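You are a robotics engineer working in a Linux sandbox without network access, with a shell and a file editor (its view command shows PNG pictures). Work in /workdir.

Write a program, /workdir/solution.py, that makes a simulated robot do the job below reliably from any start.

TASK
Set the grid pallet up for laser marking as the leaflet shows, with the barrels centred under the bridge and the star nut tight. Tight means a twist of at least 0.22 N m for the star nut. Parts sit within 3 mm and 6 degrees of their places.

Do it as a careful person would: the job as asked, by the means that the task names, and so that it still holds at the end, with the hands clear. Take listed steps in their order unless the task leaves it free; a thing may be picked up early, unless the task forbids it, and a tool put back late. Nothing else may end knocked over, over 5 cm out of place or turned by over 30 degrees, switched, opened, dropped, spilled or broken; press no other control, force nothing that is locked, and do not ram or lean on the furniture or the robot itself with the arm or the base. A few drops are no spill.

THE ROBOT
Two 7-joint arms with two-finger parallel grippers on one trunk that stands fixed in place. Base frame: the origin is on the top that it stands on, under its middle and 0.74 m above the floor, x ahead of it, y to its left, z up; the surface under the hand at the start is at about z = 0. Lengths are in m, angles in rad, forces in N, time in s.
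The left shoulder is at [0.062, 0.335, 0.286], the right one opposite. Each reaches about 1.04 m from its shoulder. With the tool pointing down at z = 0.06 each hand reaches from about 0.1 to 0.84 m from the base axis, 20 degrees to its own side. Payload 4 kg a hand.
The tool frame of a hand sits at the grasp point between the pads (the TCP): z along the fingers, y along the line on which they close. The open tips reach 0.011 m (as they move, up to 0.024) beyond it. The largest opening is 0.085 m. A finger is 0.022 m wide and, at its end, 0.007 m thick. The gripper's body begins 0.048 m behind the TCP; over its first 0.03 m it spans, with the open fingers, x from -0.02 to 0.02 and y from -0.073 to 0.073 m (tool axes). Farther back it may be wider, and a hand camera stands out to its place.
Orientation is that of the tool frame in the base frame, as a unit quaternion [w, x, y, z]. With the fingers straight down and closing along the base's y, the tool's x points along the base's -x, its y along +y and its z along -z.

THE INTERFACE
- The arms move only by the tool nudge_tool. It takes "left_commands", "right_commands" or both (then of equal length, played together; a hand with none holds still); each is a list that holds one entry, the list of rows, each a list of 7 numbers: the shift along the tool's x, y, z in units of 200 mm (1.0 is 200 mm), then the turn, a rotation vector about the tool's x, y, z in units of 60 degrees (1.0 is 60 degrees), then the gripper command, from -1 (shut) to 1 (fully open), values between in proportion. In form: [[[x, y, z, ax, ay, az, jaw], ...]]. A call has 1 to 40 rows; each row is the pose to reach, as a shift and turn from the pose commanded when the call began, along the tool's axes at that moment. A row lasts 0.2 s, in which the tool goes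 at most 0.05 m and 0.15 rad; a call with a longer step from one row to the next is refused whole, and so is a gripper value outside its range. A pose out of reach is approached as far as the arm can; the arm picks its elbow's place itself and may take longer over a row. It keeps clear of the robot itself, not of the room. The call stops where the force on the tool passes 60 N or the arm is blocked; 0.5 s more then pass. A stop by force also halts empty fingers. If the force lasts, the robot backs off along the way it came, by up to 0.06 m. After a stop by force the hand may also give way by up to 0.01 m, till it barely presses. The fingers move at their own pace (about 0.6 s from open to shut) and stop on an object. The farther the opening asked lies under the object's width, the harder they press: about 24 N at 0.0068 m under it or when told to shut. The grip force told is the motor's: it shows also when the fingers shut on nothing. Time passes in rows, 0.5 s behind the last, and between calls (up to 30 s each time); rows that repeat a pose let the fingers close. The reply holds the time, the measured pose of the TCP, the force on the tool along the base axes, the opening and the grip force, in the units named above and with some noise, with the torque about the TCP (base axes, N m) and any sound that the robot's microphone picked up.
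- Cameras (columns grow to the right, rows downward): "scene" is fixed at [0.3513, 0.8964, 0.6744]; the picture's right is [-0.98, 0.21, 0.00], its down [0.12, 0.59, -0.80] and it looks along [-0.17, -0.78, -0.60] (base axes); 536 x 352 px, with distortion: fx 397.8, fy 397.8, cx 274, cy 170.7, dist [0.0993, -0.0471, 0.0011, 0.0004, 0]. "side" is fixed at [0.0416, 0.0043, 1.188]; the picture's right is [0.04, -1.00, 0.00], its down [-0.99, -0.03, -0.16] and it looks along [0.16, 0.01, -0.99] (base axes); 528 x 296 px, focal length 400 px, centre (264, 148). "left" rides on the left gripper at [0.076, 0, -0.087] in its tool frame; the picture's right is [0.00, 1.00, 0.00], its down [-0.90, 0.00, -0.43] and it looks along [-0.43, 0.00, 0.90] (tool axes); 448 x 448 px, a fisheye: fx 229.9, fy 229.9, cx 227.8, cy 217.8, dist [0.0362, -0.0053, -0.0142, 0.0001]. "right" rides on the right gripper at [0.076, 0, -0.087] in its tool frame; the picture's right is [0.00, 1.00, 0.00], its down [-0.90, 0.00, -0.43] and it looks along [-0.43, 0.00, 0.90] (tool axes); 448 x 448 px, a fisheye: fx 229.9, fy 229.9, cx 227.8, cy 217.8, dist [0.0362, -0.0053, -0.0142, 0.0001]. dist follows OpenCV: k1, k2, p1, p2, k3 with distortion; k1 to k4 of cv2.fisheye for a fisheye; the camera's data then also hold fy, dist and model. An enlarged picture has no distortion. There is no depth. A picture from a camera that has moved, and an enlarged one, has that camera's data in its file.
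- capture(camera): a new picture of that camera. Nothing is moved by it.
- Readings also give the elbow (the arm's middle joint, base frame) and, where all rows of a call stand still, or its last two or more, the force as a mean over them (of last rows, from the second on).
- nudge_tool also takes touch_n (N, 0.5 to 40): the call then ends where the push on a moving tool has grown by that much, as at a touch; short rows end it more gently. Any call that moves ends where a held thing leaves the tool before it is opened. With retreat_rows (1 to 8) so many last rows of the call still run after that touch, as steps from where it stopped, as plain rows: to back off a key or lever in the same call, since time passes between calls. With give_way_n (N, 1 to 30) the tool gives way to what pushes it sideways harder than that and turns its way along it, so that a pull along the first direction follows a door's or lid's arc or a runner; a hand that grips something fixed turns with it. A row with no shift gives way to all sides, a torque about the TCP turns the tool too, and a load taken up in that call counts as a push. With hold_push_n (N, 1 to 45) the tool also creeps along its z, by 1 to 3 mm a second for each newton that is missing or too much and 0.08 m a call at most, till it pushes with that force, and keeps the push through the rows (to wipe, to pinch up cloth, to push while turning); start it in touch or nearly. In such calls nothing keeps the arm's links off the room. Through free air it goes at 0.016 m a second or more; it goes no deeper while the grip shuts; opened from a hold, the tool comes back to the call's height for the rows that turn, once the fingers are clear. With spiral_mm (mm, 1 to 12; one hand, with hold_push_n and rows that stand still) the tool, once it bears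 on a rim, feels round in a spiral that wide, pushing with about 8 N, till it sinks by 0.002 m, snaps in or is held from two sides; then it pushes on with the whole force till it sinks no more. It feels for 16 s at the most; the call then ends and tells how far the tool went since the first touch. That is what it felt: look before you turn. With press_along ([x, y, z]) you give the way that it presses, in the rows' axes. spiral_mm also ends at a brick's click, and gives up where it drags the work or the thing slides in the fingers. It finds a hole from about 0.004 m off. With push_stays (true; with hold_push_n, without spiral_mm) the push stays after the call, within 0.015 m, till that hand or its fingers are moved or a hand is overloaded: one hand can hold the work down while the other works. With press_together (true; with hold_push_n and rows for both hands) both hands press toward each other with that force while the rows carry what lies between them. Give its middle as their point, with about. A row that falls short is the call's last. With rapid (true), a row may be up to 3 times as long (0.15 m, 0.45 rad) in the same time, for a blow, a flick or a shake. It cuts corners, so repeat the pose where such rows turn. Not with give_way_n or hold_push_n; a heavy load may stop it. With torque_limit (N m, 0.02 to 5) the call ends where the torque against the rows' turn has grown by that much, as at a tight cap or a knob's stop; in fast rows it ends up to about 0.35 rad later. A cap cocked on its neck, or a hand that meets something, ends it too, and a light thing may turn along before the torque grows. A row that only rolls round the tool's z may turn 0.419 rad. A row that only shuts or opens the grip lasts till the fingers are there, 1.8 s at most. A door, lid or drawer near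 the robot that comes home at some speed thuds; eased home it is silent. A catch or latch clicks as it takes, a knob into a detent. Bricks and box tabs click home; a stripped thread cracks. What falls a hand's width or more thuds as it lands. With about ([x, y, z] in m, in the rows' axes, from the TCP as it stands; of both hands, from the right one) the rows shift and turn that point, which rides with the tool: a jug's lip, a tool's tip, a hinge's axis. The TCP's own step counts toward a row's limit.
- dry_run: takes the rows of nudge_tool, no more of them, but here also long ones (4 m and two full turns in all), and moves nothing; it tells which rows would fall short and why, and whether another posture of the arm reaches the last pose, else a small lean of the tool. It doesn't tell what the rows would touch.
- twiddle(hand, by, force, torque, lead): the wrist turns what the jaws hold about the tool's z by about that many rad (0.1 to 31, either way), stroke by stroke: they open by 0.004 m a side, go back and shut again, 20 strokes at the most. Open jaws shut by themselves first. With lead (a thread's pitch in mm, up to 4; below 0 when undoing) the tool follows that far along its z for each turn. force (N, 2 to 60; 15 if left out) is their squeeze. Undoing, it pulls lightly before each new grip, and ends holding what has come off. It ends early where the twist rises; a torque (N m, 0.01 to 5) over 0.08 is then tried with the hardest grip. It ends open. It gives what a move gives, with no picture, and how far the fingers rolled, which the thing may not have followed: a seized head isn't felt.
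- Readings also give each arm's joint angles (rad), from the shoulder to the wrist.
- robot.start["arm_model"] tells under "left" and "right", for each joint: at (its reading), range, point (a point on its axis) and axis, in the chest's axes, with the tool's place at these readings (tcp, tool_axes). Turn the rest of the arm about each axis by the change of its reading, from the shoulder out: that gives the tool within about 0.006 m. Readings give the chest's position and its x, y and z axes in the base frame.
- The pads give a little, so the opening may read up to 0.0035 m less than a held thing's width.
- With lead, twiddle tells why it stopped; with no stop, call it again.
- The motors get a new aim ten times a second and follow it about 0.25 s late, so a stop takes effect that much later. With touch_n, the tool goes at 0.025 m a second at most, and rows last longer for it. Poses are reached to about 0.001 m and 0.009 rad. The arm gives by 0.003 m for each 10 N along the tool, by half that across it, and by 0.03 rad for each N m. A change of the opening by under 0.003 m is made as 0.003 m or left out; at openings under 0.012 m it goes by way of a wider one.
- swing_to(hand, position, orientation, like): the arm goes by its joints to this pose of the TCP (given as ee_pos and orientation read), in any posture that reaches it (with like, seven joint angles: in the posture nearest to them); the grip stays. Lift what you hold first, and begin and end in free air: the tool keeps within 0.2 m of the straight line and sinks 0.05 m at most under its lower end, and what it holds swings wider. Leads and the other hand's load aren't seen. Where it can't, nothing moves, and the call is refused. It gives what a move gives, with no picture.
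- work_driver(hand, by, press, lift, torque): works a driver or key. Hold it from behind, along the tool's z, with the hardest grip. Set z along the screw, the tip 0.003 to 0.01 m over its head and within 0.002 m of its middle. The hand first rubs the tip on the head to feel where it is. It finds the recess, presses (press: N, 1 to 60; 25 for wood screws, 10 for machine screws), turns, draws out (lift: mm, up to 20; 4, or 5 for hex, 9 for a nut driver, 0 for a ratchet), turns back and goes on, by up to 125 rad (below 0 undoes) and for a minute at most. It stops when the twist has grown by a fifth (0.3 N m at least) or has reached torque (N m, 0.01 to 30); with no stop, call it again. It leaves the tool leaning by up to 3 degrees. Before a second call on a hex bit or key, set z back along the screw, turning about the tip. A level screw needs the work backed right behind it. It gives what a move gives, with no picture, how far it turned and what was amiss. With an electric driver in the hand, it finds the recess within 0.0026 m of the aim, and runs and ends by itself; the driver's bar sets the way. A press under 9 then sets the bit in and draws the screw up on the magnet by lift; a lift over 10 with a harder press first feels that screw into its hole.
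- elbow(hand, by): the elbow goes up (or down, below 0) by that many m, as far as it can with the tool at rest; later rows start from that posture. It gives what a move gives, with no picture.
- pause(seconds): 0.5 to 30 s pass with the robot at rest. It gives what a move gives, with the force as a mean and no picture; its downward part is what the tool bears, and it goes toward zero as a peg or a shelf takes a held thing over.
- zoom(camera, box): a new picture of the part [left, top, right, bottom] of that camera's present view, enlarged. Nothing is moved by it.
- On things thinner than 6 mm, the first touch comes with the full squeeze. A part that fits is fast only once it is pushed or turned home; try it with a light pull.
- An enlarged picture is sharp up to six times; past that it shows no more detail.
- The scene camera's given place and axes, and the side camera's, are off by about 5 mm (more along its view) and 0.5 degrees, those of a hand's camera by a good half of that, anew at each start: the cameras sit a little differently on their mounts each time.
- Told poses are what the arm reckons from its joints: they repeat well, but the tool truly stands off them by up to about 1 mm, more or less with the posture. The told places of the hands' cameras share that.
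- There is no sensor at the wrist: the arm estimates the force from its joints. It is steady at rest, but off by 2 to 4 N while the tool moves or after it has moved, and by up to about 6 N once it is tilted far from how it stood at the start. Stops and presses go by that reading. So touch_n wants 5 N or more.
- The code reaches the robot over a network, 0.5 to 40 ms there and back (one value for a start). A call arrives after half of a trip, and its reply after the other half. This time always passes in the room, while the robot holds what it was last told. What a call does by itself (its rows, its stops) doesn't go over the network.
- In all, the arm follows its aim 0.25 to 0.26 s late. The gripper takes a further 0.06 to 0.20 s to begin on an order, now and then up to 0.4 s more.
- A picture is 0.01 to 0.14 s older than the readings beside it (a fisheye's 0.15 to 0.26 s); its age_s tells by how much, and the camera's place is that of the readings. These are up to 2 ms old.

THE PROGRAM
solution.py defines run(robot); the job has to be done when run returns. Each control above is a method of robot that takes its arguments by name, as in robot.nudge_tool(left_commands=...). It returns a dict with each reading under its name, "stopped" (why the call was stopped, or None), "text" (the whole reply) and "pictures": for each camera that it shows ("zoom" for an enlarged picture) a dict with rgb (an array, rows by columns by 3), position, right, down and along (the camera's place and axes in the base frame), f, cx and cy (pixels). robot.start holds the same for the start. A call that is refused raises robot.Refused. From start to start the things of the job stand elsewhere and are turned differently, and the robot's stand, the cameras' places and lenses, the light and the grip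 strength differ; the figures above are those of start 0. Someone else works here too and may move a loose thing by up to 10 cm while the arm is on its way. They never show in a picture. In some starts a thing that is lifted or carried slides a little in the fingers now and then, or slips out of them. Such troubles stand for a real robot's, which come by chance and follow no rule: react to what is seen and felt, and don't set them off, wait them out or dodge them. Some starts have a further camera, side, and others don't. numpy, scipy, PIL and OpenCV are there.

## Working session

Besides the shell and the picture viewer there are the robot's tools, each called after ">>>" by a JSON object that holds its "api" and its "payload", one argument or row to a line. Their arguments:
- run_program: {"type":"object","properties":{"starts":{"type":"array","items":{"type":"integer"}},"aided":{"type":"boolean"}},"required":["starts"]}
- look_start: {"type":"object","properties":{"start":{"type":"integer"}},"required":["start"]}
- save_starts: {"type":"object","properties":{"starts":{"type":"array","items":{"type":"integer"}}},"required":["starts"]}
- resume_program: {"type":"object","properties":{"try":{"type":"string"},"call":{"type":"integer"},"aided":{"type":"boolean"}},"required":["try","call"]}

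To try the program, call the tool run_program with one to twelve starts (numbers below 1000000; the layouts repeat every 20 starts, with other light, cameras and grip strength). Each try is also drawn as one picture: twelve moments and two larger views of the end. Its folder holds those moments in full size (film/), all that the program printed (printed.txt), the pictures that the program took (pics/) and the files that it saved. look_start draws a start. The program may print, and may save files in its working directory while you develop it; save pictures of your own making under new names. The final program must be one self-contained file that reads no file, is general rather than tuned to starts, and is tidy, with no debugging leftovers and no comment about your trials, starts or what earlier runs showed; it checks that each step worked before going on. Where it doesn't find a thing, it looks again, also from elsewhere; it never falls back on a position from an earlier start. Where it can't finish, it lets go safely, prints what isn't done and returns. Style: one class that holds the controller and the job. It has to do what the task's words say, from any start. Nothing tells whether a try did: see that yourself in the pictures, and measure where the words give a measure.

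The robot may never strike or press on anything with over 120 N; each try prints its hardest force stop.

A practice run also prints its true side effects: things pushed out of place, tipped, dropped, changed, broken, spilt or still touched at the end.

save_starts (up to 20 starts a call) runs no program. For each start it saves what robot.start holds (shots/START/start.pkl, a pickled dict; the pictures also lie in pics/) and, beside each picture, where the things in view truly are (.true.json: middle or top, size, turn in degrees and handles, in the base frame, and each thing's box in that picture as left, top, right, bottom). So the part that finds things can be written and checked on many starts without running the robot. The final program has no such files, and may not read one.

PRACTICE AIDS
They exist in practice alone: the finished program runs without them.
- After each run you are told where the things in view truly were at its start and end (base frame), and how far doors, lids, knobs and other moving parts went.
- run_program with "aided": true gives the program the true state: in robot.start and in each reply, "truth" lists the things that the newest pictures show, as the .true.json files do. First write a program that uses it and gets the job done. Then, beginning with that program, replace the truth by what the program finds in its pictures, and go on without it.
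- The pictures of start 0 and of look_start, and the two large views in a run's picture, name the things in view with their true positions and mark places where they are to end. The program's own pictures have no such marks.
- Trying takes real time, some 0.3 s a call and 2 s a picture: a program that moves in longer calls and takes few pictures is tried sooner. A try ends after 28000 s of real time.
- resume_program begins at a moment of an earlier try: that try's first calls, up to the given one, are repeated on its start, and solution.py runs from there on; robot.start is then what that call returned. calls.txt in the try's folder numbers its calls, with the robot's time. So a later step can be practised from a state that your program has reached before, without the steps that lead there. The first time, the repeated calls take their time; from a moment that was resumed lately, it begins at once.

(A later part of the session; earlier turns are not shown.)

```bash
cd /workdir; cat src/a_head.py src/b_parts.py
```

```text
"""Set the grid pallet up for laser marking, in the order of the leaflet.

Four pins go into the ringed holes, the vee block onto the red pins and the nest onto the blue
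ones, the tag into the nest, the barrels into the vees, the bridge onto the stud, and the star nut
is screwed down on it.

The hand cameras are calibrated on the pallet's hole grid. Each part is found by its shape, measured
again in the fingers just above its place, set down by touch and looked at afterwards.
Lengths are in m and angles in rad; a pose is a 4 x 4 matrix.
"""
import itertools
from types import SimpleNamespace

import cv2
import numpy as np
from scipy import ndimage
from scipy.optimize import least_squares
from scipy.spatial import ConvexHull
from scipy.spatial.transform import Rotation

MM = 0.001
HANDS = ("left", "right")
SIDE = {"left": 1, "right": -1}
OTHER = {"left": "right", "right": "left"}


# ------------------------------------------------------------------------------------ geometry

def shift(x=0.0, y=0.0, z=0.0):
    pose = np.eye(4)
    pose[:3, 3] = x, y, z
    return pose


def turn(axis, angle):
    i, j = {"x": (1, 2), "y": (2, 0), "z": (0, 1)}[axis]
    pose = np.eye(4)
    pose[i, i] = pose[j, j] = np.cos(angle)
    pose[j, i], pose[i, j] = np.sin(angle), -np.sin(angle)
    return pose


def twist(step):
    """Pose of a shift and a rotation vector; several steps give several poses."""
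    step = np.asarray(step, float)
    pose = np.broadcast_to(np.eye(4), step.shape[:-1] + (4, 4)).copy()
    pose[..., :3, :3] = Rotation.from_rotvec(step[..., 3:]).as_matrix()
    pose[..., :3, 3] = step[..., :3]
    return pose


def step_between(start, end):
    """Shift and rotation vector from one pose to another, in the axes of the first."""
    pose = np.linalg.inv(start) @ end
    return np.r_[pose[:3, 3], Rotation.from_matrix(pose[:3, :3]).as_rotvec()]


def apply(pose, points):
    return np.asarray(points, float) @ pose[:3, :3].T + pose[:3, 3]


def heading(pose):
    return np.arctan2(pose[1, 0], pose[0, 0])


def apart(a, b):
    """Distance of two poses as seen from above."""
    return np.hypot(*(a[:2, 3] - b[:2, 3]))


def hand_pose(point, yaw, lean=0.0):
    """Fingers down at a point, the camera on the side `yaw`; `lean` lowers the camera's side."""
    return shift(*point) @ turn("z", yaw) @ turn("y", lean) @ turn("x", np.pi)


def tip_reach(width):
    """How far the finger tips stand beyond the TCP at this opening."""
    return 0.024 - 0.057 + np.sqrt(0.057 ** 2 - (width / 2 - 0.0058) ** 2)


def packed(boxes):
    """Boxes, each a pose, half sizes and a rounding added to these, as three arrays."""
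    return tuple(np.array(column) for column in zip(*boxes))


def box_distance(points, boxes):
    """Distance of each point to each of the packed boxes; below 0 inside."""
    poses, halves, roundings = boxes
    beyond = np.abs((points - poses[:, None, :3, 3]) @ poses[:, :3, :3]) - halves[:, None]
    outside = np.sqrt((np.maximum(beyond, 0) ** 2).sum(axis=2))
    return (outside + np.minimum(beyond.max(axis=2), 0)).T - roundings


def rod(start, end, radius):
    """A capsule as a box for box_distance."""
    start, end = np.array(start, float), np.array(end, float)
    pose = shift(*(start + end) / 2)
    pose[:3, :3] = Rotation.align_vectors([end - start], [[0, 0, 1]])[0].as_matrix()
    return pose, (0, 0, np.linalg.norm(end - start) / 2), radius


def finger_boxes(tool, width):
    """The fingers and the gripper's body as boxes that block its camera's view."""
    tip, half = tip_reach(width), width / 2
    boxes = [(tool @ shift(z=-0.075), (0.02, 0.073, 0.027), 0.0)]
    for side in (1, -1):
        boxes += [(tool @ shift(0, side * (half + 0.007), tip - 0.04), (0.011, 0.0065, 0.04), 0.0),
                  (tool @ shift(0, side * (half + 0.025), tip - 0.06), (0.018, 0.02, 0.02), 0.0)]
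    return boxes


def hand_balls(width):
    """Balls (x, y, z, radius) in the tool frame that fill the gripper, its camera and the wrist."""
    tip, half = tip_reach(width), width / 2
    finger = [(x, half + 0.003, tip - 0.003, 0.003) for x in (-0.008, 0, 0.008)]
    finger += [(x, half + 0.0065, tip - z, 0.0065)
               for x in (-0.005, 0.005) for z in (0.013, 0.023, 0.033)]
    finger += [(x, half + 0.016, tip - 0.052, 0.012) for x in (-0.005, 0.005)]
    finger += [(0, 0.034 + half / 2, -0.047, 0.018), (0, 0.052, -0.067, 0.021),
               (0.06, 0.03, -0.153, 0.025)]
    middle = [(0, 0, -0.072, 0.024), (-0.045, 0, -0.1, 0.022), (0.08, 0, -0.1, 0.021)]
    middle += [(0, 0, -z, 0.042) for z in (0.12, 0.16, 0.2, 0.25)]
    return np.vstack([finger, np.array(finger) * (1, -1, 1, 1), middle])


# --------------------------------------------------------------------------------------- parts

def brick(x0, x1, y, z0, z1):
    """Corners of a box, given in mm, that reaches y to either side."""
    return np.array(list(itertools.product((x0, x1), (-y, y), (z0, z1)))) * MM


def circle(radius, z, x=0.0, y=0.0):
    """Points of a level circle, given in mm."""
    angle = np.linspace(0, 2 * np.pi, 24, endpoint=False)
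    return np.c_[x + radius * np.cos(angle), y + radius * np.sin(angle), np.full(24, z)] * MM


def lathed(*rings, x=0.0, y=0.0):
    """An upright round body from its rings (radius, z), given in mm."""
    return np.vstack([circle(radius, z, x, y) for radius, z in rings])


def bore(radius, x):
    """The two rims of a hole through a block that is 20 mm high."""
    return [circle(radius, 20, x), circle(radius, 0, x)[::-1]]


def both_ends(*solids):
    return [solid * (sign, 1, 1) for solid in solids for sign in (1, -1)]


def shape(name, solids, rims, colour, rests=(), period=np.pi, roll=2 * np.pi, **more):
    """A thing as convex solids and as rims: circles that run anticlockwise when they are in view.

    colour is the map of colour_maps that shows it; period and roll are the turns about z and x
    after which it looks the same. rests are its other ways to lie, each with the quarter turns that
    bring it upright. jaws are the ways in which the pads hold it, the usual one first, and stand
    is the height at which its holder bears it.
    """
    corners = np.vstack(solids)
    low, high = corners.min(axis=0), corners.max(axis=0)
    middle = (low + high) / 2
    poses = [pose @ shift(*-middle) for pose in [np.eye(4)] + [pose for pose, _ in rests]]
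    same = [turn("z", yaw) @ turn("x", angle) for yaw in np.arange(0, 6.28, period)
            for angle in np.arange(0, 6.28, roll)]
    return SimpleNamespace(
        name=name, solids=solids, rims=rims, colour=colour, corners=corners, middle=middle,
        half=(high - low) / 2, period=period, same=shift(*middle) @ np.array(same) @ shift(*-middle),
        rests=[shift(z=-apply(pose, corners)[:, 2].min()) @ pose for pose in poses],
        turns=[0] + [turns for _, turns in rests], coloured=colour in ("red", "blue", "yellow", "knob"),
        **{"rounding": 0.0, "axle": None, "stand": 0.0, **more})


def jaw(axes, width, offsets, heights):
    """The lines on which the pads can close, their opening and the spots for their middle, in mm."""
    spots = [(sign * offset * MM, 0, height * MM) for height in heights for offset in offsets
             for sign in ((1, -1) if offset else (1,))]
    return SimpleNamespace(axes=np.vstack([axes, np.negative(axes)]), width=width * MM, spots=spots)


def spokes(count, first=0.0):
    angle = first + np.arange(count) * np.pi / count
    return np.c_[np.cos(angle), np.sin(angle), np.zeros(count)]


def boxes_of(kind, pose):
    """A thing as boxes for box_distance."""
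    solids = [kind.corners] if kind.rounding else kind.solids
    return [(pose @ shift(*(solid.min(axis=0) + solid.max(axis=0)) / 2),
             np.ptp(solid, axis=0) / 2 - kind.rounding, kind.rounding) for solid in solids]


def levelled(kind, pose, up):
    """A pose turned about the part's middle, by the least angle, so that a direction points up."""
    axis = np.cross(pose[:3, :3] @ up / np.linalg.norm(up), Z)
    sine, middle = np.linalg.norm(axis) + 1e-12, apply(pose, kind.middle)
    return shift(*middle) @ twist([0, 0, 0, *axis * np.arcsin(sine) / sine]) @ shift(*-middle) @ pose


def variants(kind, poses):
    """All poses in which a part looks as it does in one of these."""
    return np.vstack([pose @ kind.same for pose in poses])


def bottom_of(kind, pose):
    return apply(pose, kind.corners)[:, 2].min()


def on_end(kind, pose):
    """Whether a round part stands on one of its ends."""
    return kind.axle is not None and abs(pose[2, :3] @ kind.axle) > 0.9


def loose_part(kind, pose, seen_by="left"):
    """A part that a hand's camera shows at this pose: how far it is from upright, and if it lies flat."""
    poses = pose @ kind.same
    match = poses[:, 2, :3] @ np.array(kind.rests)[:, 2, :3].T
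    index, rest = np.unravel_index(match.argmax(), match.shape)
    pose, level = poses[index], levelled(kind, poses[index], kind.rests[rest][2, :3])
    change = (level - pose)[:3, :3] @ (np.diag(kind.half) if kind.axle is None else kind.axle * kind.half)
    flat = np.abs(change).max() < 0.002
    if flat:
        sink = min(np.subtract((0, TOP, kind.stand), bottom_of(kind, level)), key=abs)
        pose = shift(z=sink if abs(sink) < 0.003 else 0) @ level
    return SimpleNamespace(kind=kind, pose=pose, rest=kind.rests[rest], turns=kind.turns[rest],
                           flat=flat, seen_by=seen_by, placed=False, sure=False)


GRID = np.array(list(itertools.product(np.arange(-60, 61, 40), np.arange(-100, 101, 40))))
TOP = 0.02                      # height of the pallet's face
STUD_TOP = 0.085
SOCKET = 0.012                  # depth of its holes
HOLES = np.c_[GRID * MM, np.full(len(GRID), TOP)]
X, Y, Z = np.eye(3)
LYING, ON_SIDE, OVER = turn("y", np.pi / 2), turn("x", np.pi / 2), turn("x", np.pi)
TUMBLED = [(LYING, 1), (ON_SIDE, 2), (OVER, 2)]

PALLET = shape("pallet", [brick(-92, 92, 130, 0, 20), brick(-12, 12, 152, 0, 9)],
               [circle(6.2, 20, *at) for at in GRID], "metal")
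LEAFLET = shape("leaflet", [brick(0, 40, 210, 0, 1)], [], "sheet")
RACK = shape("pin rack", [brick(-85, 85, 15, 0, 13)], [], "grey")
TRAY = shape("tray", [brick(-108, 108, 30, 0, 5)], [], "sheet")
PIN = shape("locating pin", [lathed((4.65, 0), (6, 1.4), (6, 28.6), (4.65, 30))],
            [circle(4.65, 30), circle(6, 28.6), circle(4.65, 0)[::-1], circle(6, 1.4)[::-1]],
            "steel", [(LYING, 1)], np.pi / 8, np.pi, rounding=0.004, axle=Z,
            jaws=[jaw(spokes(8), 12, [0], [24, 18, 12, 6]), jaw(Z, 30, [0], [15])])
VEE = shape("vee block",
            [brick(-74, 74, 20, 0, 20)] + both_ends(
                np.vstack([brick(19, 30, 20, 19, 20), brick(19, 22, 20, 27, 28)]),
                np.vstack([brick(30, 41, 20, 19, 20), brick(38, 41, 20, 27, 28)])),
            bore(6.5, -60) + bore(5, 0) + bore(6.5, 60), "red", TUMBLED,
            jaws=[jaw(Y, 40, [0, 15, 30, 55], [11]), jaw(Z, 20, [0, 60], [10]), jaw(Z, 28, [20], [14])])
NEST = shape("plate nest",
             [brick(-50, 50, 19, 0, 20)] + both_ends(
                 brick(49.5, 59.5, 29.5, 0, 22), brick(56, 59.5, 29.5, 0, 26.4),
                 brick(50, 56, 1.5, 0, 26.4) + (0, 0.028, 0),
                 brick(50, 56, 1.5, 0, 26.4) - (0, 0.028, 0)),
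             bore(6.5, -40) + bore(6.5, 40), "blue", TUMBLED,
             jaws=[jaw(Y, 38, [0, 20, 32], [11]), jaw(Z, 20, [0, 25], [10]), jaw(Y, 59, [54], [11])])
TAG = shape("blank tag", [brick(-55, 55, 25, 0, 3)], [], "yellow", roll=np.pi, stand=0.014,
            jaws=[jaw(Y, 50, [0, 20, 35], [1])])
BARREL = shape("sensor barrel", [apply(LYING, lathed((8, -35), (9, -34), (9, 34), (8, 35)))],
               [apply(LYING, circle(8, 35)), apply(LYING, circle(8, -35)[::-1])],
               "steel", [(LYING, 1)], roll=np.pi / 8, rounding=0.007, axle=X, stand=0.009,
               jaws=[jaw(spokes(8)[:, ::-1], 18, [0, 10, 18, 26], [0]), jaw(X, 70, [0], [0])])
BRIDGE = shape("clamp bridge", [brick(-47, 47, 10, 9, 19)] + both_ends(brick(40, 47, 10, 0, 10)),
               [circle(4.8, 19), brick(-47, 47, 10, 19, 19)[[0, 4, 6, 2]]], "dark", TUMBLED,
               jaws=[jaw(Y, 20, [0, 15, 30], [13]), jaw(Z, 10, [0, 24], [14])])
NUT = shape("star nut",
            [lathed((9, 0), (9, 11)), lathed((12.5, 10), (12.5, 24), (11.3, 25))] + [
                lathed((4.6, 10), (6, 11.4), (6, 22.6), (4.6, 24),
                       x=13 * np.cos(at), y=13 * np.sin(at))
                for at in np.arange(6) * np.pi / 3],
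            [], "knob", [(turn("z", np.pi / 2) @ ON_SIDE, 1), (OVER, 2)], np.pi / 3, rounding=0.01,
            jaws=[jaw(spokes(3, np.pi / 6), 34.5, [0], [15]), jaw(spokes(3), 38, [0], [15]),
                  jaw(Z, 25, [0], [12.5])])
KIT = [(VEE, 1), (NEST, 1), (TAG, 1), (NUT, 1), (BARREL, 2), (BRIDGE, 1), (PIN, 4)]
```

```bash
cd /workdir; cat src/c_vision.py
```

```text
# -------------------------------------------------------------------------------------- vision

def project(picture, points):
    """Pixels of points of the base frame."""
    x, y, z = np.moveaxis((points - picture.pose[:3, 3]) @ picture.pose[:3, :3], -1, 0)
    if picture.fisheye is None:
        scale = picture.f / np.maximum(z, 1e-3)
    else:
        aside = np.hypot(x, y) + 1e-9
        angle = np.minimum(np.arctan2(aside, z), 1.2)
        scale = picture.f * angle * np.polyval([*picture.fisheye[::-1], 1], angle ** 2) / aside
    return np.stack([picture.cx + scale * x, picture.cy + scale * y], axis=-1)


def in_view(picture, points, margin=0.0):
    """Which points lie in the picture and not behind one of the boxes that block its view."""
    pixels = project(picture, points)
    size = np.array(picture.rgb.shape[1::-1])
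    seen = ((pixels > 3) & (pixels < size - 4)).all(axis=-1)
    if picture.fisheye is not None:
        seen &= np.linalg.norm(pixels - (picture.cx, picture.cy), axis=-1) < 0.52 * size[0]
    for pose, half, rounding in picture.blinds:
        eye = (picture.pose[:3, 3] - pose[:3, 3]) @ pose[:3, :3]
        rays = (points - picture.pose[:3, 3]) @ pose[:3, :3] + 1e-9
        half = np.add(half, rounding + margin)
        a, b = (-half - eye) / rays, (half - eye) / rays
        enter, leave = np.minimum(a, b).max(axis=-1), np.maximum(a, b).min(axis=-1)
        seen &= (enter > leave) | (enter > 1) | (leave < 0)
    return seen


def colour_at(picture, points, image=None):
    """What the picture, or an image of its size, shows at points of the base frame."""
    pixels = np.atleast_2d(project(picture, points)).astype(np.float32)
    maps = pixels if pixels.ndim == 3 else pixels[None]
    values = cv2.remap(picture.rgb if image is None else image, maps[..., 0], maps[..., 1],
                       cv2.INTER_LINEAR, borderMode=cv2.BORDER_REPLICATE)
    return values if pixels.ndim == 3 else values[0]


def colour_maps(rgb, pixel):
    """How much each pixel, of this size on the bench, looks like the mat or like a kind of thing."""
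    def ramp(value, low, high):
        return np.clip((value - low) / (high - low), 0, 1)

    r, g, b = np.moveaxis(cv2.GaussianBlur(rgb, (0, 0), 0.6), -1, 0)
    total = r + g + b + 20
    maps = {"red": ramp((r - 2 * g + b) / total, 0.1, 0.4) * ramp((r - b) / total, 0.0, 0.15),
            "blue": ramp((b - np.maximum(r, g)) / total, 0.05, 0.22),
            "yellow": ramp((np.minimum(r, 1.3 * g) - b) / total, 0.08, 0.22)}
    maps["yellow"] *= 1 - ramp((r - 2 * g + b) / total, 0.15, 0.3)
    maps["mat"] = ramp((g - r) / (g + r + 12), 0.07, 0.2) * (1 - maps["blue"])
    maps["grey"] = np.clip(1 - sum(maps.values()), 0, 1)
    on_mat = np.float32(maps["mat"] > 0.9)
    usual = np.median(g[on_mat > 0]) if on_mat.sum() > 500 else 110
    nearby = ((cv2.GaussianBlur(g * on_mat, (0, 0), 7) + 0.05 * usual)
              / (cv2.GaussianBlur(on_mat, (0, 0), 7) + 0.05))
    light = ramp(total / 3 / nearby, 0.7, 0.95)
    maps["metal"], maps["dark"] = maps["grey"] * light, maps["grey"] * (1 - light)
    scale = max(0.0011 / pixel, 1.0)
    calm = scale * ndimage.gaussian_gradient_magnitude(np.log(total), 0.9 * scale) < 0.022
    for name, colour, size in (("steel", "metal", 0.018), ("knob", "yellow", 0.04)):
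        # a small part stands out from a wide face of its own colour by its gleams and shades
        inner = ndimage.distance_transform_edt(calm & (maps[colour] > 0.5)) > 1.5 * scale
        faces = ndimage.label(inner)[0]
        wide = inner & (np.bincount(faces.ravel())[faces] > (size / pixel) ** 2)
        maps[name] = maps[colour] * (1 - cv2.dilate(np.uint8(wide), cv2.getStructuringElement(
            cv2.MORPH_ELLIPSE, (2 * int(3.5 * scale) + 1,) * 2)))
    maps["sheet"] = 1 - maps["mat"]
    return maps


def stencils(kind, pose, cell):
    """Weights over a thing's footprint and over a band around it, for cv2.filter2D."""
    size = int((np.linalg.norm(apply(pose, kind.corners)[:, :2], axis=1).max() + 0.016) / cell)
    body = np.zeros((2 * size + 1,) * 2, np.uint8)
    for solid in kind.solids:
        hull = cv2.convexHull(np.float32(apply(pose, solid)[:, :2] / cell + size))
        cv2.fillConvexPoly(body, np.int32(hull * 16), 1, shift=4)
    inside = ndimage.distance_transform_edt(body) * cell > 0.002
    outside = ndimage.distance_transform_edt(1 - body) * cell
    band = np.float32((outside > 0.003) & (outside < 0.012))
    if kind is PALLET:          # its holes count as much as its outline
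        holes = np.int32(np.round(apply(pose, HOLES)[:, :2] / cell + size))
        band[holes[:, 1], holes[:, 0]] = band.sum() / len(holes)
    if kind is LEAFLET:         # only its front edge and its two corners stand on the mat
        y, x = (np.indices(body.shape) - size) * cell
        depth = x * pose[0, 0] + y * pose[1, 0]
        band *= np.where(depth > 0, 8.0, 1.0) * (depth < 0.02)
    return np.float32(inside / inside.sum()), np.float32(band / band.sum())


def search(pictures, kind, rests, centre, reach, cell=0.002):
    """Likely places of a kind within `reach` (x, y) of a centre, as (score, pose), the best first.

    The pictures are merged into views from straight above, at the height of its top in each rest.
    """
    x, y = (middle + np.arange(-half, half, cell) for middle, half in zip(centre, reach))
    points = np.stack(np.broadcast_arrays(x, y[:, None], TOP), axis=-1)
    weights = []
    for picture in pictures:
        coarse = points[1::3, 1::3]
        distance = np.linalg.norm(coarse - picture.pose[:3, 3], axis=-1)
        weight = in_view(picture, coarse, 0.004) * (picture.pose[2, 3] / distance) ** 3 / distance
        weights.append(cv2.resize(np.float32(weight), (len(x), len(y))) ** 2)

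    def from_above(colour, height, unseen):
        level = np.dstack([points[..., :2], np.full(points.shape[:2], height)])
        return (sum(weight * colour_at(picture, level, picture.maps[colour])
                    for picture, weight in zip(pictures, weights) if weight.any())
                + 0.01 * unseen) / (sum(weights) + 0.01)

    found = []
    for rest in rests:
        corners, disc = apply(rest, kind.corners), on_end(kind, rest)
        alike = from_above(kind.colour, max(corners[:, 2].max() - (0.001 if disc else 0.004), 0), 0.3)
        period = kind.period if rest[2, 2] > 0.9 else np.pi
        count = 1 if disc else max(int(period * np.abs(corners[:, :2]).max() / 0.008), 6)
        yaws = (np.arange(count) / count - 0.5) * period
        best, best_yaw = np.full(alike.shape, -1.0), np.zeros(alike.shape)
        for yaw in np.arange(-0.4, 0.41, 0.02) if kind is LEAFLET else yaws:
            inside, band = stencils(kind, turn("z", yaw) @ rest, cell)
            score = cv2.filter2D(alike, -1, inside - band, borderType=cv2.BORDER_CONSTANT)
            best_yaw[score > best] = yaw
            best = np.maximum(best, score)
        best = cv2.GaussianBlur(best, (0, 0), 0.7)
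        peaks = (best == ndimage.maximum_filter(best, int(0.02 / cell))) & (best > 0.2)
        found += [(best[row, column], shift(x[column], y[row]) @ turn("z", best_yaw[row, column]) @ rest)
                  for row, column in np.argwhere(peaks)]
    return sorted(found, key=lambda place: -place[0])


def mat_round(pictures, kind, pose):
    """The share of a ring round a thing on which one of the pictures shows the bare mat."""
    ring = circle(np.linalg.norm(kind.half) / MM, 0) + apply(pose, kind.middle) * (1, 1, 0)
    return np.max([in_view(picture, ring) * colour_at(picture, ring, picture.maps["mat"])
                   for picture in pictures], axis=0).mean()


def skin(kind, count):
    """Points spread over a kind's surface, about its middle, and their normals."""
    hulls = [ConvexHull(solid) for solid in kind.solids]
    faces = np.vstack([hull.points[hull.simplices] for hull in hulls])
    areas = np.linalg.norm(np.cross(faces[:, 1] - faces[:, 0], faces[:, 2] - faces[:, 0]), axis=1)
    chosen = np.searchsorted(np.cumsum(areas), (np.arange(count) + 0.5) / count * areas.sum())
    points = np.einsum("pc,pci->pi", np.random.default_rng(0).dirichlet(np.ones(3), count), faces[chosen])
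    normals = np.vstack([hull.equations for hull in hulls])[chosen, :3]
    beside = np.c_[points + 0.0005 * normals, np.ones(count)]
    bare = np.all([(beside @ hull.equations.T).max(axis=1) > 0 for hull in hulls], axis=0)
    return points[bare] - kind.middle, normals[bare]


def locate(pictures, kind, centre, solid):
    """The pose of a part that has fallen near a point, and the share of its edges that was found.

    For each way that it can lie, a swarm of poses seeks the one that best fills its silhouettes
    while it rests on the bench or on the solid boxes.
    """
    size = np.linalg.norm(kind.half) + 0.02
    cell, corner = size / 30, np.array([centre[0] - size, centre[1] - size, -0.01])
    counts = 61, 61, int((0.08 + size) / cell)
    points = (corner + cell * np.moveaxis(np.indices(counts), 0, -1)).reshape(61, -1, 3)
    votes = [(in_view(picture, points) * (2 * colour_at(picture, points, picture.maps[kind.colour]) - 1))
             .reshape(counts) for picture in pictures]
    room = np.array([np.minimum(box_distance(part, solid).min(axis=1), part[:, 2])
                     for part in points]).reshape(counts)
    z = points[..., 2].reshape(counts)
    fall = z - cell - np.maximum.accumulate(np.where(room < 0.001, z, -1), axis=2)
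    room = np.where(room > 0, np.maximum(room, fall), room)      # only what is under it bears it
    rays = np.array([picture.pose[:3, 3] - centre for picture in pictures])
    rays /= np.linalg.norm(rays, axis=1, keepdims=True)
    body, normals = skin(kind, 400)

    def merit(middles, turns):
        cells = ((body @ np.swapaxes(turns, 1, 2) + middles[:, None] - corner) / cell).T
        facing = np.abs(normals @ (rays @ turns).transpose(1, 2, 0))
        filled = np.mean([share * ndimage.map_coordinates(vote, cells, order=1)
                          for share, vote in zip(facing, votes)], axis=(0, 1))
        return 2 * filled - 20 * np.abs(ndimage.map_coordinates(room, cells, order=1).min(axis=0))

    random, found = np.random.default_rng(0), []
    for rest, half_turn in itertools.product(kind.rests, (0, np.pi)):
        lever = np.abs(body @ rest[:3, :3].T).mean(axis=0)
        lever = np.r_[1, 1, 1, 2 * np.hypot(lever[[1, 0, 0]], lever[[2, 2, 1]])]
        states = random.uniform((-0.012, -0.012, 0, -0.3, -0.3, 0), (0.012, 0.012, 0.05, 0.3, 0.3, np.pi),
                                (1000, 6)) + (*centre[:2], apply(rest, kind.middle)[2], 0, 0, half_turn)
        for spread in 0.006 * 0.82 ** np.arange(14):
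            turns = Rotation.from_euler("xyz", states[:, 3:]).as_matrix() @ rest[:3, :3]
            order = np.argsort(0.05 * np.hypot(*states[:, 3:5].T) - merit(states[:, :3], turns))[:40]
            states = np.repeat(states[order], 10, axis=0)
            states[1:] += random.normal(0, spread, (399, 6)) * random.random((399, 1)) / lever
        middle, guess, tilt = shift(*states[0, :3]), np.eye(4), min(0.003 / max(kind.half), 0.15)
        guess[:3, :3] = turns[order[0]]
        pose, share = fit(pictures, kind, middle @ guess @ shift(*-kind.middle), middle,
                          (0.002, 0.002, 0.002, tilt, tilt, tilt), (0.004, 0.004, 0.004, 0.1, 0.1, 0.1))
        found.append((merit(apply(pose, [kind.middle]), pose[None, :3, :3])[0] + 0.7 * share
                      + 0.02 * (pose[2, 2] > 0.7), share, pose))
    _, share, pose = max(found, key=lambda place: place[0])
    return pose, share


def outline(picture, kind, pose):
    """Points on the edges of a thing that the picture shows, and their outward pixel normals."""
    def normals_of(pixels):
        along = np.roll(pixels, -1, axis=0) - pixels
        length = np.linalg.norm(along, axis=1) + 1e-9
        return np.c_[along[:, 1], -along[:, 0]] / length[:, None], length

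    hulls = []
    for solid in [] if kind is PALLET else kind.solids:
        pixels = project(picture, apply(pose, solid))
        hulls.append(solid[cv2.convexHull(np.float32(pixels), returnPoints=False).ravel()])
    points, normals = [np.zeros((0, 3))], [np.zeros((0, 2))]
    for index, loop in enumerate(hulls + kind.rims):
        pixels = project(picture, apply(pose, loop))
        if index >= len(hulls) and cv2.contourArea(np.float32(pixels), oriented=True) > 0:
            continue
        normal, length = normals_of(pixels)
        ends = np.r_[0, np.cumsum(length)]
        count = int(np.clip(ends[-1] / 5, 12, 200))
        place = np.interp((np.arange(count) + 0.5) / count * ends[-1], ends, np.arange(len(ends)))
        edge = place.astype(int)
        point = loop[edge] + (np.roll(loop, -1, axis=0) - loop)[edge] * (place - edge)[:, None]
        beside = project(picture, apply(pose, point)) + 1.5 * normal[edge]
        keep = in_view(picture, apply(pose, point))
        for other in hulls if index < len(hulls) else []:
            if other is not loop:
                corners = project(picture, apply(pose, other))
                keep &= np.einsum("pci,ci->pc", beside[:, None] - corners,
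                                  normals_of(corners)[0]).max(axis=1) > 0
        points.append(point[keep])
        normals.append(normal[edge][keep])
    return np.vstack(points), np.vstack(normals)


def edge_finder(picture, kind, pose, blur):
    """A function that tells how strong the kind's edge is at pixels, across given normals."""
    coloured = kind.coloured and abs(pose[2, 0]) * kind.half[0] < 0.05       # tall faces mirror the mat
    if coloured:
        image = 2.5 * picture.maps[kind.colour][..., None]
    elif kind is PALLET:
        image = 2 * picture.rgb / (cv2.GaussianBlur(picture.rgb, (0, 0), 25) + 15)
    else:
        image = np.log(picture.rgb + 15)
        image = image + 1.5 * (image - image.mean(axis=2, keepdims=True))
    slopes = [blur / 1.2 * ndimage.gaussian_filter(image, (blur, blur, 0), order=order)
              for order in ((0, 1, 0), (1, 0, 0))]

    def strength(pixels, normals):
        maps = np.float32(pixels)
        across = sum(cv2.remap(slope, maps[..., 0], maps[..., 1], cv2.INTER_LINEAR)
                     .reshape(*pixels.shape[:2], -1) * normals[..., axis, None]
                     for axis, slope in enumerate(slopes))
        return np.maximum(-across[..., 0], 0) if coloured else np.linalg.norm(across, axis=-1)

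    return strength


def fit(pictures, kind, guess, frame, span, trust):
    """Pose of a thing from its edges, and the share of them that was found.

    The search covers `span` around the guess and `trust` is how far the thing may be expected to
    stand off it, both as shifts and turns in the axes of `frame`.
    """
    to_frame, trust = np.linalg.inv(frame) @ guess, np.array(trust, float)
    finders = [edge_finder(picture, kind, guess, 1.2) for picture in pictures]

    def edges(step):
        """For each picture that shows enough of the outline: its index, the points and their normals."""
        pose = frame @ twist(step) @ to_frame
        seen = [(index, *outline(picture, kind, pose)) for index, picture in enumerate(pictures)]
        return [edge for edge in seen if len(edge[1]) >= 12]

    def pixels_at(steps, index, points):
        poses = frame @ twist(steps) @ to_frame
        return project(pictures[index],
                       points @ np.swapaxes(poses[:, :3, :3], 1, 2) + poses[:, None, :3, 3])

    def pull(step, index, points, normals):
        """How many pixels each point moves across its edge for a change of the step."""
        pixels = pixels_at(step + np.vstack([np.zeros(6), 1e-4 * np.eye(6)]), index, points)
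        return pixels[0], np.einsum("kpi,pi->pk", pixels[1:] - pixels[0], normals) / 1e-4

    def settle(step):
        for window in (max(stride, 6), max(0.6 * stride, 5), 4, 3, 2.5, 2.5):
            offsets, profiles, slopes = np.arange(-window, window + 0.01, 0.25), [], []
            for index, points, normals in edges(step):
                pixels, slope = pull(step, index, points, normals)
                profiles.append(finders[index](pixels[:, None] + offsets[:, None] * normals[:, None],
                                               normals[:, None]))
                slopes.append(slope)
            if not profiles:
                return 0.0, step
            profile, slope = np.vstack(profiles), np.vstack(slopes)
            peak = (profile * np.exp(-0.5 * (offsets / (1.5 * window)) ** 2)).argmax(axis=1)
            height, miss = profile[np.arange(len(peak)), peak], offsets[peak]
            weight = height ** 2 / (height ** 2 + 0.1 ** 2) * (np.abs(miss) < window)
            change = np.zeros(6)
            for _ in range(4):
                heed = weight / (1 + ((miss - slope @ change) / (0.35 * window)) ** 2) / 4
                change = np.linalg.solve(slope.T * heed @ slope + np.diag(1 / trust ** 2),
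                                         slope.T * heed @ miss - step / trust ** 2)
            step = step + change
        return np.mean(weight * np.exp(-0.5 * ((miss - slope @ change) / 1.5) ** 2)), step

    few = [(index, points[::thin], normals[::thin]) for index, points, normals in edges(np.zeros(6))
           for thin in [len(points) * len(pictures) // 120 + 1]]
    if not few:
        return guess, 0.0
    pace = np.percentile(np.abs(np.vstack([pull(np.zeros(6), *edge)[1] for edge in few])), 85, axis=0)
    for stride in np.arange(3.5, 20):       # pixels from one tried pose to the next
        counts = np.round(np.array(span) * pace / stride).astype(int)
        if np.prod(2 * counts + 1) < 12000:
            break
    steps = np.array(list(itertools.product(
        *[np.linspace(-s, s, 2 * n + 1) if n else [0.0] for s, n in zip(span, counts)])))
    seen = np.hstack([edge_finder(pictures[index], kind, guess, stride / 2.5)(
        pixels_at(steps, index, points), normals[None]) for index, points, normals in few])
    scores = (seen / (seen + 0.1)).mean(axis=1)
    results = []
    while len(results) < 4 and scores.max() > 0:
        step = steps[scores.argmax()]
        results.append(settle(step))
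        scores[(np.abs(steps - step) * pace).max(axis=1) < 2.5 * stride] = 0
    share, step = max(results, key=lambda result: result[0], default=(0.0, np.zeros(6)))
    pose = frame @ twist(step) @ to_frame
    if len(pictures) > 1:       # views disagree by up to a millimetre, so each is judged by itself
        body = apply(pose, skin(kind, 100)[0] + kind.middle)
        span, trust = (0.0015, 0.0015, 0, 0, 0, 0), (0.001, 0.001, 0.0005, 0.01, 0.01, 0.01)
        share = np.mean([fit([picture], kind, pose, frame, span, trust)[1]
                         * min(in_view(picture, body).mean() / 0.6, 1.0) for picture in pictures])
    return pose, share


def refit(pictures, kind, pose, span, rise=0.0):
    """Pose of a part that lies within `span` of this pose, and the share of its edges that was found.

    Several views also tell its tilt and its height, which may be off by as much as `rise`.
    """
    radius = np.linalg.norm(pose[:2, :3] * kind.half, axis=0).max()
    yaw = 0 if on_end(kind, pose) else min(0.008 / radius, 0.3)
    height, tilt = (max(rise, 0.002), 0.02) if len(pictures) > 1 else (0.0002, 0.002)
    return fit(pictures, kind, pose, shift(*apply(pose, kind.middle)), (span, span, rise, 0, 0, yaw),
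               (0.02, 0.02, height, tilt, tilt, yaw + 0.001))


def lengthwise(pictures, kind, pose, share):
    """This fit, or a clearly better one farther along the part, whose long sides match in either."""
    frame = shift(*apply(pose, kind.middle)) @ turn("z", heading(pose))
    span = 1.2 * kind.half[0] * np.hypot(*pose[:2, 0]), 0.002, 0, 0, 0, 0
    other = fit(pictures, kind, pose, frame, span, (0.05, 0.002, 0.0002, 0.002, 0.002, 0.02))
    return other if other[1] > share + 0.1 else (pose, share)
```

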